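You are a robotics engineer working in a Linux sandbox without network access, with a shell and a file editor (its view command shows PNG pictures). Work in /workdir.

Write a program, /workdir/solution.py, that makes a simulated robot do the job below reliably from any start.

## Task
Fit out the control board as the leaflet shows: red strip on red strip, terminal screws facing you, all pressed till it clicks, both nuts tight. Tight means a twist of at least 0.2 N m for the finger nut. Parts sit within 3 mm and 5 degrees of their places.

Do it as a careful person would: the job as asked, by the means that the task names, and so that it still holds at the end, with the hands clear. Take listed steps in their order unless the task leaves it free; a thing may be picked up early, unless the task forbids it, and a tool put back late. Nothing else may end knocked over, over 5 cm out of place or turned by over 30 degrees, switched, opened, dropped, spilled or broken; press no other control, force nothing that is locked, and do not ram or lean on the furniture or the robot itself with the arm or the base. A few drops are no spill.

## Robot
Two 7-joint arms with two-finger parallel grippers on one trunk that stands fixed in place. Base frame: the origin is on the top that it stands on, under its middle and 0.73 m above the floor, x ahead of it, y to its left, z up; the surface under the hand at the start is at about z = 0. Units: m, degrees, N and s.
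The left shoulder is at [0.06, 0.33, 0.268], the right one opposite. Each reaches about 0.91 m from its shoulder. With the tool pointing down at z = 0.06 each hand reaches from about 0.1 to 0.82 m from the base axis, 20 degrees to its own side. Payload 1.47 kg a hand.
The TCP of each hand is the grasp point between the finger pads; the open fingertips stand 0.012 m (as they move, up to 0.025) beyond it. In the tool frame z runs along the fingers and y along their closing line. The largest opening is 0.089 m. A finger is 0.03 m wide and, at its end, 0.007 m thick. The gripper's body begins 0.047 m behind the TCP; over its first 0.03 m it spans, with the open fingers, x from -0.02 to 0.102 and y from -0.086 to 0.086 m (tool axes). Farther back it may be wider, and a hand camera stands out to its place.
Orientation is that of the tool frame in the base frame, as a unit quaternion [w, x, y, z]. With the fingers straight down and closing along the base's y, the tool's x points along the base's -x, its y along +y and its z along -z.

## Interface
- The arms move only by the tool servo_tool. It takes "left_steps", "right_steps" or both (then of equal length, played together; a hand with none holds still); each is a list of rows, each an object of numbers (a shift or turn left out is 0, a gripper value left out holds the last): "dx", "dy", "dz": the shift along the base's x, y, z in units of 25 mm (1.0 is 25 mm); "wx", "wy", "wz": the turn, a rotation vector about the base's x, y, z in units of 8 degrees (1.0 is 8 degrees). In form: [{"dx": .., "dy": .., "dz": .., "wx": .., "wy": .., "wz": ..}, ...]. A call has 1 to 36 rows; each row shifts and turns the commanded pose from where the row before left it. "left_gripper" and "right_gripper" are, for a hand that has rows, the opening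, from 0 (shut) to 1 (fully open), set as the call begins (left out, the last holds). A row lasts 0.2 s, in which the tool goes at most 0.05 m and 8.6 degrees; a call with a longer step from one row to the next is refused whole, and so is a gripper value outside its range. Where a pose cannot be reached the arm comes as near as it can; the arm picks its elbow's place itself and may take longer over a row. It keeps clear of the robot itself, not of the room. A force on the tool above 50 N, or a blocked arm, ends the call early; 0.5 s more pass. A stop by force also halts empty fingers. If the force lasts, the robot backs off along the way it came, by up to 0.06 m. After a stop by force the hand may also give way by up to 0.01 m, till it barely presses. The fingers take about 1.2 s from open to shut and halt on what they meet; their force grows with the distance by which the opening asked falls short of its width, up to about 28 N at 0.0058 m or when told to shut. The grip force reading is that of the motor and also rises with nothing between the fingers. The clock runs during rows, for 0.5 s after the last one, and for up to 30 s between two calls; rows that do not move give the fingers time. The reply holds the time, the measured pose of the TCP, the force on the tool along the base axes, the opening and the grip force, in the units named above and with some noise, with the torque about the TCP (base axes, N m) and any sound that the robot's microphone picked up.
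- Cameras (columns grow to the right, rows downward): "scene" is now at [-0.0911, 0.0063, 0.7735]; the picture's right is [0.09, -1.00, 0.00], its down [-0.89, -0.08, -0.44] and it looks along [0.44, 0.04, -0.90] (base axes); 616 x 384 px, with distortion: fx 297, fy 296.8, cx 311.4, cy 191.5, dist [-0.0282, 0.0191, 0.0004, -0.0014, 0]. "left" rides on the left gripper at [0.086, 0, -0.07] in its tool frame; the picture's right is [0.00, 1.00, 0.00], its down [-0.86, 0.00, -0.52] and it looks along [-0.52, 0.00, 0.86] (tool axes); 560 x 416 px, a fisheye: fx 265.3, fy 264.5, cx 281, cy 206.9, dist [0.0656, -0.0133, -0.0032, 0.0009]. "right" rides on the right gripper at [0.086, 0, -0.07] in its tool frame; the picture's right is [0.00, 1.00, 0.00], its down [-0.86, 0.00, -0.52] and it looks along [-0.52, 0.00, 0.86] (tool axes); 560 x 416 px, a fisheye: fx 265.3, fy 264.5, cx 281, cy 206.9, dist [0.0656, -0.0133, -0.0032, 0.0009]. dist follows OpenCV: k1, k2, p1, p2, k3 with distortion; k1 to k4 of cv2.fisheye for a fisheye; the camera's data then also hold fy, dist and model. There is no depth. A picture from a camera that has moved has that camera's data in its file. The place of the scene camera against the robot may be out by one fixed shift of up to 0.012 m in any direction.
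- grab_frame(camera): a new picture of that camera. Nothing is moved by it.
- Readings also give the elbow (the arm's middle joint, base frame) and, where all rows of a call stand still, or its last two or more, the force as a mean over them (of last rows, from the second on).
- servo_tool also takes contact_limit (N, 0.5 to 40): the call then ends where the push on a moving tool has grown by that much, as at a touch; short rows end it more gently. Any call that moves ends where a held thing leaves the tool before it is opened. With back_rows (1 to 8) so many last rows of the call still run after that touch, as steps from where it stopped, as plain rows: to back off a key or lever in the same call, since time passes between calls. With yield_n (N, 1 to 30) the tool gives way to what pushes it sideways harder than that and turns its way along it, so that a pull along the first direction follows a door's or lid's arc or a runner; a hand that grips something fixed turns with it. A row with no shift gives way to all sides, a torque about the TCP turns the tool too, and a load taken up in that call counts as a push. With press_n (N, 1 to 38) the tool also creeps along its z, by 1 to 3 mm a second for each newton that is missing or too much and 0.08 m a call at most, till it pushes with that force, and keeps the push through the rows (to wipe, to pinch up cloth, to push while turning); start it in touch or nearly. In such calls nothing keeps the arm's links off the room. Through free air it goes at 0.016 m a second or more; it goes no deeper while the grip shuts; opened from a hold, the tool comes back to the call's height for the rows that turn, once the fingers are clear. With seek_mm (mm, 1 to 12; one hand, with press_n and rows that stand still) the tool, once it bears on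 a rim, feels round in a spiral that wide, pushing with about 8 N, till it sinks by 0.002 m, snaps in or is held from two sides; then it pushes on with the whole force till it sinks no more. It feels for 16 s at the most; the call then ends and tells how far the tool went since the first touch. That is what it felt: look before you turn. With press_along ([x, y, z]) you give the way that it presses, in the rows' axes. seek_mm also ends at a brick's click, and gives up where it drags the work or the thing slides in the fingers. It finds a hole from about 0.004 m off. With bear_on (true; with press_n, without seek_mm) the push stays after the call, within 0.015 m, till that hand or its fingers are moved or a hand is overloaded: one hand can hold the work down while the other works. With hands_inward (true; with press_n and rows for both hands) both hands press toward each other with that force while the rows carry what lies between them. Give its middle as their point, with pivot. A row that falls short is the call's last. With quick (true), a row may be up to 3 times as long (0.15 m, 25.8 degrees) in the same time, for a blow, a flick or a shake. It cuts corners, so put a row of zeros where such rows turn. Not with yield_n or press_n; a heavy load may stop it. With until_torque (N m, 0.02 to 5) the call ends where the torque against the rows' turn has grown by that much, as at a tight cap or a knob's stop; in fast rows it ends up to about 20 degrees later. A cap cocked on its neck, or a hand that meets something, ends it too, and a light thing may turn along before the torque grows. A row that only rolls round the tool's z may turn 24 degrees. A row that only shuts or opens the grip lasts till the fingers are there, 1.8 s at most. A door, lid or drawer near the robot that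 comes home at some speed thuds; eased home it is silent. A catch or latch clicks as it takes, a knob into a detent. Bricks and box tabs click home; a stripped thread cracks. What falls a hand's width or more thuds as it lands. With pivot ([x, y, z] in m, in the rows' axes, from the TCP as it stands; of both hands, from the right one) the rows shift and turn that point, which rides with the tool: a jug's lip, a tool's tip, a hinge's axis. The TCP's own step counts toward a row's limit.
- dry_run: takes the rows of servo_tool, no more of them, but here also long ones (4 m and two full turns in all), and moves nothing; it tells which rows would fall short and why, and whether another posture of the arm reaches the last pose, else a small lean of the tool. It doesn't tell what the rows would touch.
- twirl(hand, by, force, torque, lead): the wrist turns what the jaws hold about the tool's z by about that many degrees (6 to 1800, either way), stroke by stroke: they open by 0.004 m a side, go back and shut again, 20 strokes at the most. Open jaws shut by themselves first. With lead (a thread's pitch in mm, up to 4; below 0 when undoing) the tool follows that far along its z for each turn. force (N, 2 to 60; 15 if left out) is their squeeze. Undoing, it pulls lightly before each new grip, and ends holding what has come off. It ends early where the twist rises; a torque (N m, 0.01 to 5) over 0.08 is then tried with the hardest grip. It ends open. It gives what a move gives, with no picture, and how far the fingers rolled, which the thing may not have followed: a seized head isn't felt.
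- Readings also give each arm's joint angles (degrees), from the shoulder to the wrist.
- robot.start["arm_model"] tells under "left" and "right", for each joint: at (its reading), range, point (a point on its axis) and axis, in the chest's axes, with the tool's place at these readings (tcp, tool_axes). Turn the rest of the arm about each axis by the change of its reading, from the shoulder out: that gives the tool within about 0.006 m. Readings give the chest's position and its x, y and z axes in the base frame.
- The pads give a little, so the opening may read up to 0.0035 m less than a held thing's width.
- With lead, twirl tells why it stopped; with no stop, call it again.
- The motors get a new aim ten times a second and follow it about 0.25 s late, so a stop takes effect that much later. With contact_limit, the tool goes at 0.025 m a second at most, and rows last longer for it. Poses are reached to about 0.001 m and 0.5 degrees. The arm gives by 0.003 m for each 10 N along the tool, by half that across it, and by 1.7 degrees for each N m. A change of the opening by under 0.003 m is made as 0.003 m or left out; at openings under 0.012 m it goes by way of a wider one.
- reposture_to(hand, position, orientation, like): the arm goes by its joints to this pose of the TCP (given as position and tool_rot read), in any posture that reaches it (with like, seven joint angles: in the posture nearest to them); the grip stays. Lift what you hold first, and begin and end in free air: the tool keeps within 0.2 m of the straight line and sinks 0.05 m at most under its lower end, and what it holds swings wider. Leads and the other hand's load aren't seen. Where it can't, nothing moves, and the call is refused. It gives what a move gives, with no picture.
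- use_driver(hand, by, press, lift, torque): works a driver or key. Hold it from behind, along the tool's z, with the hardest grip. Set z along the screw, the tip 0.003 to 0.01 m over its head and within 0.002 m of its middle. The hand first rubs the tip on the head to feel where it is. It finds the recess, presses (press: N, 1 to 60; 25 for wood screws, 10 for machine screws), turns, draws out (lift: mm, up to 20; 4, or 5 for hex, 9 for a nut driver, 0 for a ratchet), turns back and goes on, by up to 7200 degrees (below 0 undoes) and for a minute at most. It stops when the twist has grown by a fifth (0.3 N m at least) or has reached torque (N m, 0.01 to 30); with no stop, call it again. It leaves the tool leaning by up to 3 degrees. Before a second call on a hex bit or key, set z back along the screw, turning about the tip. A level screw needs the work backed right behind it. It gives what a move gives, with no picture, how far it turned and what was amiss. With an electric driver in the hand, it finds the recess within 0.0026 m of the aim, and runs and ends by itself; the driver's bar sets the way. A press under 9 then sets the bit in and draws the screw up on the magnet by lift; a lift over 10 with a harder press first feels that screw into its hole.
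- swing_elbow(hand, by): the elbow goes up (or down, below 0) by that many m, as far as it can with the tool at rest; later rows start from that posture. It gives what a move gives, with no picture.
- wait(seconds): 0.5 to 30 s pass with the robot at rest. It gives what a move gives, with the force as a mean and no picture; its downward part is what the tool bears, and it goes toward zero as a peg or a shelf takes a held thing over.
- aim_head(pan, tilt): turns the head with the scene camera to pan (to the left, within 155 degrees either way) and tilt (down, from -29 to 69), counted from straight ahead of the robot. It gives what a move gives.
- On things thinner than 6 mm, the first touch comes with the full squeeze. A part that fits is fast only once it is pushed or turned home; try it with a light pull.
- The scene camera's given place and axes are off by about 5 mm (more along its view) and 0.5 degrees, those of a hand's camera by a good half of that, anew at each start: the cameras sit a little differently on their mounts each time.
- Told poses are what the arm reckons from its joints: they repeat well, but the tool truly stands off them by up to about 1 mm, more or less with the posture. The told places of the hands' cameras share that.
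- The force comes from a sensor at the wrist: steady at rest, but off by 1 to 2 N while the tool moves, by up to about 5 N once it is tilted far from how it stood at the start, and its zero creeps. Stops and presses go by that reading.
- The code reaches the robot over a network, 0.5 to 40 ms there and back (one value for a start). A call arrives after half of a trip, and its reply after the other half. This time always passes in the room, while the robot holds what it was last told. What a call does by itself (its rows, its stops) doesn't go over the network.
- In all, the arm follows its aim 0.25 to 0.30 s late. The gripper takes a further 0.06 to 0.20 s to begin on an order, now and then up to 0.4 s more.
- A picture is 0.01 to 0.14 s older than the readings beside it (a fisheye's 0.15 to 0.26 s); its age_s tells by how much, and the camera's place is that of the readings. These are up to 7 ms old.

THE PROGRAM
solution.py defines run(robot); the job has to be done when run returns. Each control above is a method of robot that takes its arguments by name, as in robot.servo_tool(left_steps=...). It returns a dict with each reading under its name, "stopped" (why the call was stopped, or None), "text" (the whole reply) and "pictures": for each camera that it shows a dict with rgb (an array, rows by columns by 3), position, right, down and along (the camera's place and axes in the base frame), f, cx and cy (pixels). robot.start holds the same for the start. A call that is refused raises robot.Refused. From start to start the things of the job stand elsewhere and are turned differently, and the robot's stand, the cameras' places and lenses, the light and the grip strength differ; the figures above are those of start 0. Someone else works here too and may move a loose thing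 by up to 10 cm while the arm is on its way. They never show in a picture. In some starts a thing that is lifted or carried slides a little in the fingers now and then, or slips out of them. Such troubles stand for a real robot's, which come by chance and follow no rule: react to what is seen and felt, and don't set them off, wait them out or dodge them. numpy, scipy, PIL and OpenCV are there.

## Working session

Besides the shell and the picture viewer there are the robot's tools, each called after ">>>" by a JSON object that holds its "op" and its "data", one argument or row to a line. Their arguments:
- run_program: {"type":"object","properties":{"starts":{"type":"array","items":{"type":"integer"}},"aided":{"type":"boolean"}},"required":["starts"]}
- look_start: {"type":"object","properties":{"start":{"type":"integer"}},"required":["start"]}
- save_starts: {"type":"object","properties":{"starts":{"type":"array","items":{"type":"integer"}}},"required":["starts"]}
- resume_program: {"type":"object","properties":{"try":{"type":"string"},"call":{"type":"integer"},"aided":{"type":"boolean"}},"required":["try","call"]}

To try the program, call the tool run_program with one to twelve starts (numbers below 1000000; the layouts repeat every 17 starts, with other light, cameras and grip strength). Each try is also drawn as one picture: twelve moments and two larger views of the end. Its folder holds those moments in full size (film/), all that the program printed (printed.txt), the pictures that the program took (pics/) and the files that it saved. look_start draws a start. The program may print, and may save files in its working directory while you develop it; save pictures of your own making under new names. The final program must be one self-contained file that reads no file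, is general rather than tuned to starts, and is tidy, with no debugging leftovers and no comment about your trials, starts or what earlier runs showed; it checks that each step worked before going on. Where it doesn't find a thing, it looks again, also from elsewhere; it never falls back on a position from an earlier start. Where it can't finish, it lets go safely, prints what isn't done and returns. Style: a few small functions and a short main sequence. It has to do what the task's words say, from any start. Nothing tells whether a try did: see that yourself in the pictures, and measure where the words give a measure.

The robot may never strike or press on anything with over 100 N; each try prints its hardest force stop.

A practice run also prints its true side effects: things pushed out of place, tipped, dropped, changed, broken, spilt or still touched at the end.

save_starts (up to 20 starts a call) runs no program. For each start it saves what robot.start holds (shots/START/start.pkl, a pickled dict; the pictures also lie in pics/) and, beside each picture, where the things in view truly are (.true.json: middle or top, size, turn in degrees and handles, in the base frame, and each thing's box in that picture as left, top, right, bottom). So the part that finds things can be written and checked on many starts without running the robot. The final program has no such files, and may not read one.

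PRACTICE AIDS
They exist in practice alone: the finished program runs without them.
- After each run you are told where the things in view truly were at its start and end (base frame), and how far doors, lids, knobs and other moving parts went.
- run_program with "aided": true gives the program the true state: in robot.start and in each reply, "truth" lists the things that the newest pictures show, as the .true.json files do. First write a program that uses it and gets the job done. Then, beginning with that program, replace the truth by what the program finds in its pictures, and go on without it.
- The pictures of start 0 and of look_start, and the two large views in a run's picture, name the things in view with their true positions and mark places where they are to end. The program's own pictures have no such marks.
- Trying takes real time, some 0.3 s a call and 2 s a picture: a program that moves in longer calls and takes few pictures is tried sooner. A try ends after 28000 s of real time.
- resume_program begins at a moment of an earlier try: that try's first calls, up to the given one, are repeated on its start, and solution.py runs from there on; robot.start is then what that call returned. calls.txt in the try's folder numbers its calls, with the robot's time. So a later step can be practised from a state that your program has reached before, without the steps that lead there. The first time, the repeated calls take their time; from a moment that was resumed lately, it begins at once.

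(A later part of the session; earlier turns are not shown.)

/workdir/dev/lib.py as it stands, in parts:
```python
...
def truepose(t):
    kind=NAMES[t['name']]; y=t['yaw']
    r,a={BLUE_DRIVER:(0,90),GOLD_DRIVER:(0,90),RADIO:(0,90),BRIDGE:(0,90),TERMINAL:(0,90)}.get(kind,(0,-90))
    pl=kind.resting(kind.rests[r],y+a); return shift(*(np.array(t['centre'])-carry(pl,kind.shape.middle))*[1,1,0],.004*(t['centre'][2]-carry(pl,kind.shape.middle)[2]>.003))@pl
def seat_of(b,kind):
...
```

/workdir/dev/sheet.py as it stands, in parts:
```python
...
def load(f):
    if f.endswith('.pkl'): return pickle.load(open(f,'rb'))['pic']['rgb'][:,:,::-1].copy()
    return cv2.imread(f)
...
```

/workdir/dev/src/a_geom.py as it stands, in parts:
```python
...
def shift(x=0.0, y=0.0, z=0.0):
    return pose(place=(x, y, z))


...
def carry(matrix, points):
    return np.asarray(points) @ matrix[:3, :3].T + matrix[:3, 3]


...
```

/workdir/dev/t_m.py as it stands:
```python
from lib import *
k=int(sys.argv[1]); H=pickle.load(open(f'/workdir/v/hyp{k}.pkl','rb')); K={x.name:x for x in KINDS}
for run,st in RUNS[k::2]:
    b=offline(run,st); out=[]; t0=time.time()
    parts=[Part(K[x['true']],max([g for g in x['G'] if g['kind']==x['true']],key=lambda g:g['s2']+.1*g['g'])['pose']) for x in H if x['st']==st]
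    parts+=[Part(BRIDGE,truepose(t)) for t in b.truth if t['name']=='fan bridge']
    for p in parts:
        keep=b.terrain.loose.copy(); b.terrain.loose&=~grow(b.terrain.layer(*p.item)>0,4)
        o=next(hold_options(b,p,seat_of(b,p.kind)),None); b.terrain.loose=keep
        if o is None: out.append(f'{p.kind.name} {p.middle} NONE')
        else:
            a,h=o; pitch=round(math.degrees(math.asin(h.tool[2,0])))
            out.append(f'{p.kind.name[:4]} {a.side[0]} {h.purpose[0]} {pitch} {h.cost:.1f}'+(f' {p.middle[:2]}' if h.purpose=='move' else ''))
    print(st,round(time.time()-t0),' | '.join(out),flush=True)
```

View /workdir/start0/pics/000_scene.png

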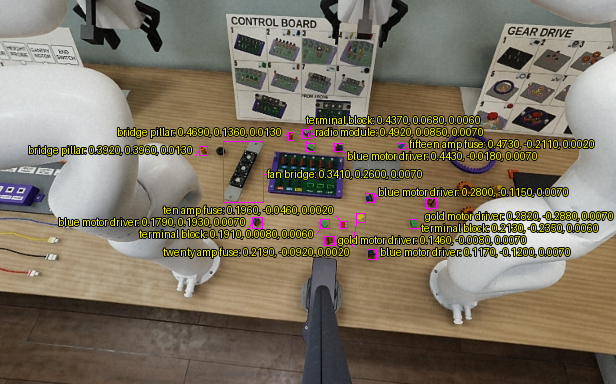

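```bash
cd /workdir/dev; export OMP_NUM_THREADS=1 OPENBLAS_NUM_THREADS=1
python - <<'E'
s=open('lib.py').read()
s=s.replace("return shift(*(np.array(t['centre'])-carry(pl,kind.shape.middle))*[1,1,0],.004*","return shift(*(np.array(t['centre'])-carry(pl,kind.shape.middle))[:2],.004*")
open('lib.py','w').write(s)
E
(timeout 500 python t_m.py 0 > /tmp/m0.txt 2>&1 &) ; timeout 500 python t_m.py 1 > /tmp/m1.txt 2>&1; sleep 10; cat /tmp/m0.txt /tmp/m1.txt
```

```text
3 10 blue r p 0 1.8 | blue r m -12 5.7 [0.121 0.064] | pill r m -12 1.1 [0.353 0.098] | blue r p 0 1.5 | radi r m -12 1.1 [0.091 0.164] | gold r m -25 1.9 [ 0.269 -0.394] | gold l p 12 1.7 | 20 A l m 40 3.3 [ 0.134 -0.247] | term l p 0 1.6 | 15 A l m -25 2.4 [ 0.37  -0.191] | 10 A l p 0 3.1 | term l m -12 5.6 [ 0.084 -0.132] | terminal block [ 0.366 -0.087  0.006] NONE | pill l f 0 4.4 | blue driver [ 0.097 -0.021  0.007] NONE | fan  r f 0 2.9
12 10 pill r f 0 4.4 | pill r f 0 4.4 | 15 A r p 0 2.6 | blue driver [ 0.056 -0.428  0.007] NONE | gold driver [ 0.121 -0.404  0.007] NONE | blue r p 0 1.5 | gold l p 12 1.6 | term l m -25 5.6 [ 0.171 -0.331] | term r p 0 1.1 | blue l m 40 2.4 [ 0.094 -0.205] | 10 A l m 0 1.1 [ 0.196 -0.188] | term r p -12 1.6 | blue l m -12 5.7 [ 0.408 -0.094] | 20 A fuse [ 0.118 -0.052  0.003] NONE | radi l f 0 3.7 | fan  r f 0 2.9
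2 13 blue r m -25 2.0 [0.109 0.032] | 20 A fuse [0.468 0.041 0.003] NONE | term r p 0 1.0 | term r p 0 1.0 | radi l f 0 3.7 | pill r f 0 4.4 | fing l f 0 3.4 | gold r p 0 1.5 | term l p 0 1.6 | 15 A l p 0 2.7 | 10 A l m 0 1.1 [ 0.189 -0.228] | gold l p 0 1.5 | blue l p 0 1.5 | pill l f 0 4.4 | blue l p 12 1.7 | fan  r f 0 2.9
7 15 radi r m -12 1.1 [0.098 0.177] | fing r f 0 3.4 | fing r m -12 1.0 [0.125 0.23 ] | pill r f 0 4.4 | 20 A r p 0 2.7 | blue l m 40 2.2 [ 0.187 -0.431] | gold r p -12 2.3 | term l p 0 1.0 | blue l p 0 1.5 | term l p -12 1.5 | blue l p 0 1.5 | term l p 0 1.1 | blue l p 0 1.5 | gold r p -12 3.6 | 10 A r m -12 7.2 [ 0.44  -0.131] | 15 A l p 0 2.8 | pill l m -12 1.1 [ 0.448 -0.037] | fan  r f 0 2.9
10 10 blue l m -12 1.6 [0.422 0.001] | gold r p 0 1.5 | 10 A r m 0 1.5 [0.375 0.051] | terminal block [0.423 0.078 0.006] NONE | pill r f 0 4.4 | pill r f 0 4.4 | radi r f 0 3.7 | blue l p -12 2.3 | blue l p 0 2.1 | 20 A fuse [ 0.104 -0.244  0.002] NONE | 15 A l p 0 2.3 | gold l p 0 1.5 | term l p 0 1.0 | blue l p 0 1.5 | term r p 0 1.0 | fan  r m -12 4.2 [0.099 0.183]
14 10 term l p -12 1.5 | pill l m -12 1.1 [0.456 0.042] | radi l m -25 1.6 [0.46  0.089] | blue l p 12 1.7 | gold l m 0 1.1 [ 0.201 -0.322] | gold l p -12 2.4 | 15 A l m 0 1.1 [ 0.218 -0.23 ] | blue driver [ 0.533 -0.229  0.007] NONE | blue l p 0 1.5 | term l m -25 1.4 [ 0.464 -0.204] | blue r m 40 6.6 [ 0.462 -0.099] | 10 A l p 0 3.3 | term l p 0 1.1 | pill l f 0 4.4 | fan  r f 0 2.9
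5 10 blue r p 0 1.5 | blue r p 0 1.5 | pill r f 0 4.4 | 20 A r p 0 2.3 | pill l f 0 4.4 | 10 A r m -25 2.5 [ 0.215 -0.379] | gold l p 12 1.6 | term r m -25 1.9 [ 0.482 -0.311] | blue l p 0 1.5 | term l p 0 1.0 | blue l m 0 5.8 [ 0.253 -0.148] | 15 A l p 0 2.7 | radi l m -25 1.7 [ 0.105 -0.067] | gold l m 40 2.3 [ 0.41  -0.057] | term l m 0 4.9 [ 0.373 -0.033] | fan  r f 0 2.9
1 10 term r p -12 1.5 | blue r p 0 1.5 | term r p 0 1.0 | blue r p 0 1.5 | pill r f 0 4.4 | pill l m -25 1.4 [0.531 0.228] | radi l m -25 1.7 [0.31  0.346] | blue l p 12 1.7 | 10 A l p 0 2.3 | 20 A r m -12 7.2 [ 0.482 -0.306] | gold l m -25 2.0 [ 0.142 -0.256] | term l p 0 1.1 | 15 A l m 0 5.8 [ 0.393 -0.191] | blue l p 0 1.5 | gold l p 0 1.5 | fan  r f 0 2.9
4 10 blue r p 0 1.5 | 20 A fuse [0.074 0.048 0.002] NONE | term r m -12 1.0 [0.449 0.086] | blue r p 0 1.5 | term r p 0 1.0 | gold r m 0 1.1 [0.451 0.144] | radi r f 0 3.7 | pill r f 0 4.4 | pill l f 0 4.4 | term l p 0 1.0 | blue l p 0 1.5 | blue r p 12 1.7 | 15 A l p 0 2.3 | 10 A l m 0 1.2 [ 0.376 -0.057] | gold l p 0 1.5 | fan  r f 0 2.9
9 10 pill r f 0 4.4 | blue r p 0 1.5 | radi l m 40 2.2 [0.466 0.068] | 20 A l m 0 1.5 [0.419 0.097] | pill r f 0 4.4 | term r p 0 1.0 | blue r p 0 1.5 | gold l p 0 1.5 | term l p 0 1.0 | blue l p 0 1.5 | term l p 0 2.0 | 10 A l p 0 2.6 | blue l p -12 2.4 | 15 A l p 0 2.6 | gold l p 0 1.5 | fan bridge [0.093 0.162 0.007] NONE
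13 12 radi r f 0 3.7 | fing r f 0 3.4 | pill r f 0 4.4 | blue r p 0 1.5 | 15 A r m -25 2.4 [ 0.277 -0.404] | term r m -12 5.2 [ 0.498 -0.398] | gold l p 0 1.5 | 10 A fuse [ 0.167 -0.325  0.002] NONE | term r p 0 1.8 | gold l p 0 1.5 | blue r m -25 6.2 [ 0.461 -0.248] | blue l p 0 1.5 | blue l p 0 1.5 | 20 A r p 0 2.3 | term l p 12 1.5 | pill l f 0 4.4 | fan  r f 0 2.9
15 10 blue l m -12 1.6 [0.467 0.106] | 10 A r m 0 1.3 [0.356 0.151] | radi r f 0 3.7 | pill r m -25 1.4 [0.146 0.273] | pill l f 0 4.4 | 20 A r p 0 2.7 | term l p 0 1.1 | gold l p 0 1.7 | gold l p 0 1.5 | 15 A r m -25 2.6 [ 0.39  -0.188] | blue l p 0 1.6 | term l p 0 1.1 | blue r p 0 3.5 | term r m -12 1.0 [ 0.472 -0.04 ] | blue l p 0 1.5 | fan  r f 0 2.9
```

```bash
cd /workdir/dev; cat t_k.py t_l.py; cat e4.py; python - <<'E'
import pickle
s=pickle.load(open('/workdir/shots/0/start.pkl','rb'))
for sd in ('left','right'):
    m=s['arm_model'][sd]
    print([j['range'] for j in m['joints']] if 'joints' in m else m)
E
```

```text
from lib import *
k=int(sys.argv[1]); res=pickle.load(open(f'/workdir/v/res{k}.pkl','rb')); out=[]; B={}
for r in res:
    if r['t']['name']=='fan bridge': continue
    if r['st'] not in B: B={r['st']:offline(r['run'],r['st'],False)}; find_tray(B[r['st']])
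    b=B[r['st']]; v=toview(r['e'],b.eye); c=np.array(r['t']['centre'])+[.002,-.002,0]; kind=NAMES[r['t']['name']]; t0=time.time()
    P=Patch(v,c,.032,Z,.0008); H=[]
    for kd in KINDS:
        if kd is BRIDGE: continue
        for rest in kd.rests:
            H.append((*search(P,kd.shape,poses_at(b,kd,c,[rest],20),b.fixed,.008)[0],kd,rest))
    H.sort(key=lambda h:-h[0]); t1=time.time(); G=[]
    Q=Patch(v,c,.024)
    for sc,m,pl,kd,rest in H[:4]:
        mo,g=refine([Q],[(kd.shape,pl)],shift(*c),(3,3,.5,2,2,10),fixed=b.fixed); s2,m2,_=search(Q,kd.shape,[mo@pl],b.fixed)[0]
        G.append(dict(kind=kd.name,rest=[i for i,x in enumerate(kd.rests) if x is rest][0],s=sc,m=m,s2=s2,m2=m2,g=g,pose=mo@pl))
    out.append(dict(st=r['st'],run=r['run'],true=kind.name,t=r['t'],G=G,e=r['e'],time=(t1-t0,time.time()-t1)))
pickle.dump(out,open(f'/workdir/v/hyp{k}.pkl','wb'))
from lib import *
H=sum((pickle.load(open(f'/workdir/v/hyp{k}.pkl','rb')) for k in (0,1)),[]); print(np.mean([h['time'] for h in H],0),len(H))
for name in sorted({h['true'] for h in H}):
    h=[x for x in H if x['true']==name]; best=[max(x['G'],key=lambda g:g['s2']) for x in h]
    print(name,len(h),'score',np.percentile([g['s2'] for g in best],[0,50,100]).round(),'match',np.percentile([g['m2'] for g in best],[0,10,50,100]).round(2))
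for x in H:
    G=sorted(x['G'],key=lambda g:-g['s2'])
    if G[0]['kind']!=x['true'] or G[1]['s2']>G[0]['s2']-12 and not(x['true']=='terminal block' and G[1]['kind']==x['true']): print(x['st'],x['true'],' | '.join(f"{g['kind'][:8]} r{g['rest']} {g['s']:.0f}>{g['s2']:.0f} m{g['m2']:.2f} g{g['g']:.0f}" for g in G[:3]))
def tip(w): return .012+math.sqrt(.055**2-(.035465-(.0888-w)/2)**2)-.042039
def find(g,a,name,near):
    r=g.r.grab_frame(camera=a.h)
    T=[t for t in r['truth'] if t['name']==name] if isinstance(r['truth'],list) else [t for t in r['truth']['things'] if t['name']==name]
    if not T: return None
    return min(T,key=lambda t:np.hypot(t['centre'][0]-near[0],t['centre'][1]-near[1]))
def orbit(g,a,c,name,yaws,dist=.115,pitch=8):
    for yw in yaws:
        az=math.degrees(math.atan2(c[1]-a.S[1],c[0]-a.S[0]))
        R=down(az+yw,pitch); p=np.array(c)-R@np.array([.022,0,.022])+[0,0,0.012]
        if a.travel(p,R,settle=3): a.snap(f'{name}_{yw}')
def run(robot):
    g=Rig(robot); t=time.time(); L,Rr=g.L,g.R
    park=lambda a:a.travel([0.30,-a.sg*0.45,0.25],down(-a.sg*20),grip=.088)
    for a in (L,Rr): a.reposture([0.30,-a.sg*0.45,0.3],down(-a.sg*20))
    for nm,c in dict(radio=(.492,.085,.012),pillar=(.392,.396,.026),bridge=(.341,.26,.014),bridgeA=(.43,.24,.014),nut=(.40,.36,.026),stud=(.374,.164,.06)).items():
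        L.travel([c[0],c[1],.12],down(-30))
        orbit(g,L,c,nm,(-120,-40,40,120))
        L.move(L.p+[0,0,.05])
    park(L)
    for nm,name,near,A,B,hd,pitch,e,w,wb,hh in (('drv','blue motor driver',(.28,-.115),Rr,L,0,12,.0005,.020,.013,.0075),('fuse','twenty amp fuse',(.219,-.092),L,Rr,180,0,.0025,.019,.005,.0025),('term','terminal block',(.191,.008),L,Rr,-90,0,.0025,.015,.012,.006)):
        c=np.array([near[0],near[1],.01])
        A.travel([c[0],c[1],.12],down(math.degrees(math.atan2(c[1]-A.S[1],c[0]-A.S[0]))))
        for it in range(3):
            T=find(g,A,name,c); c=np.array(T['centre']); R=down(T['yaw']+hd+180,pitch); xa,ya,za=R.T
            edge=c-xa*e
            p=edge+xa*.015; p=p+za*((.0008-edge[2])/za[2])-za*tip(w)
            A.travel(p-za*.03,R,grip=.032)
            T2=find(g,A,name,c)
            if np.linalg.norm(np.array(T2['centre'])-c)<.002: break
            c=np.array(T2['centre'])
        print(T)
        orbit(g,A,c,nm,(-120,-60,0,60,120))
        A.travel(p-za*.03,R,grip=.032)
        r=A.move(p,R,contact_limit=6); print(r['stopped'],A.p-p,A.F); A.snap(nm+'_pick2')
        r=A.grip(0); print(A.w,r[A.h+'_grip_force'],A.F); A.snap(nm+'_pick3')
        A.move(p+[0,0,.1]); A.snap(nm+'_pick4'); print(A.w)
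        H,RA=handover(A.sg,(.27,-.08,.19),120,10); xa,ya,za=RA.T
        A.travel(H+.015*xa-(tip(w)+.0008-hh)*za,RA); A.snap(nm+'_hoA')
        RB=lambda xb:np.c_[xb,np.cross(xa,xb),xa]
        ya=ya*A.sg
        B.travel(H-.16*xa+[0,.05*A.sg,0],RB(ya),grip=.06)
        for i,an in enumerate((0,45,90,135,180)):
            xb=rot(xa,an if (np.cross(xa,ya)@za>0) else -an)@ya
            if an==90: pass
            q=B.ik(H-.05*xa,RB(xb))
            if abs(q[6])>150: continue
            B.travel(H-.05*xa-.02*xb,RB(xb),settle=3); B.snap(f'{nm}_hoB{i}')
        B.travel(H-.05*xa,RB(-ya),grip=wb+.012)
        pB=H-xa*(tip(wb)+.001)
        B.move(pB-xa*.02,RB(-ya)); B.snap(nm+'_hoB5')
        r=B.move(pB,RB(-ya),contact_limit=6); print(r['stopped'],B.p-pB); B.snap(nm+'_hoB6'); A.snap(nm+'_hoA1')
        r=B.grip(0); print('B',B.w,r[B.h+'_grip_force'],A.F,B.F); B.snap(nm+'_hoB7')
        r=A.grip(.04); B.snap(nm+'_hoB8')
        B.move(pB-xa*.03,settle=3); B.snap(nm+'_hoB9'); print(B.w)
        A.move(A.p-za*.04-xa*0.0,grip=.088)
        B.move(pB+za*.0+xa*.0,settle=3)
        for i,an in enumerate((0,45,90,135,180)):
            xb=rot(xa,an if (np.cross(xa,-ya)@za<0) else -an)@-ya
            B.travel(pB,RB(xb),settle=3); A.snap(f'{nm}_hoA3{i}')
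        A.move(A.p-za*.04); park(A)
        spot={'drv':(.30,-.2),'fuse':(.27,-.12),'term':(.22,.10)}[nm]
        B.travel([spot[0],spot[1],.10],down(0),settle=3); B.snap(nm+'_held')
        r=B.move([spot[0],spot[1],.015],contact_limit=3); print('touch',r['stopped'],B.p,B.F,tip(B.w)); B.snap(nm+'_stand')
        B.grip(.04); B.move(B.p+[0,0,.03]); orbit(g,B,[spot[0],spot[1],.02],nm+'up',(-120,-40,40,120)); B.move(B.p+[0,0,.08]); park(B)
    print(time.time()-t)
{'at': [-63.71, -17.38, 39.17, 112.27, 11.0, 81.54, 152.55], 'range': [[-175.0, 175.0], [-116.0, 118.0], [-175.0, 175.0], [-3.0, 181.0], [-175.0, 175.0], [-95.0, 178.0], [-175.0, 175.0]], 'point': [[0.06, 0.33, 0.0], [0.06, 0.33, 0.0], [0.0212, 0.2515, 0.2797], [0.0682, 0.2717, 0.2918], [0.3855, 0.4201, 0.3166], [0.3855, 0.4201, 0.3166], [0.4529, 0.4551, 0.2196]], 'axis': [[0.0, 0.0, -1.0], [-0.8965, 0.443, 0.0], [0.1323, 0.2678, -0.9543], [-0.4281, 0.8838, 0.1887], [-0.8775, -0.4565, 0.1473], [-0.4615, 0.8871, 0.0], [0.0002, 0.0001, 1.0]], 'slides': [False, False, False, False, False, False, False], 'tcp': [0.4528, 0.4551, 0.0698], 'tool_axes': [[-1.0, -0.0007, 0.0002], [-0.0007, 1.0, -0.0001], [-0.0002, -0.0001, -1.0]]}
{'at': [11.03, 12.18, 26.4, 84.43, -5.41, 84.71, -142.6], 'range': [[-175.0, 175.0], [-116.0, 118.0], [-175.0, 175.0], [-3.0, 181.0], [-175.0, 175.0], [-95.0, 178.0], [-175.0, 175.0]], 'point': [[0.06, -0.33, 0.0], [0.06, -0.33, 0.0], [0.1207, -0.3182, 0.2864], [0.1613, -0.2865, 0.2765], [0.4423, -0.0807, 0.3214], [0.4423, -0.0807, 0.3214], [0.5026, -0.0346, 0.2244]], 'axis': [[0.0, 0.0, 1.0], [-0.1913, 0.9815, 0.0], [0.207, 0.0404, 0.9775], [-0.5979, 0.796, 0.0938], [0.7908, 0.605, -0.0932], [-0.6076, 0.7942, 0.0], [-0.0008, -0.0006, -1.0]], 'slides': [False, False, False, False, False, False,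 False], 'tcp': [0.5025, -0.0347, 0.0746], 'tool_axes': [[-1.0, -0.0002, 0.0008], [-0.0002, 1.0, -0.0006], [-0.0008, -0.0006, -1.0]]}
```

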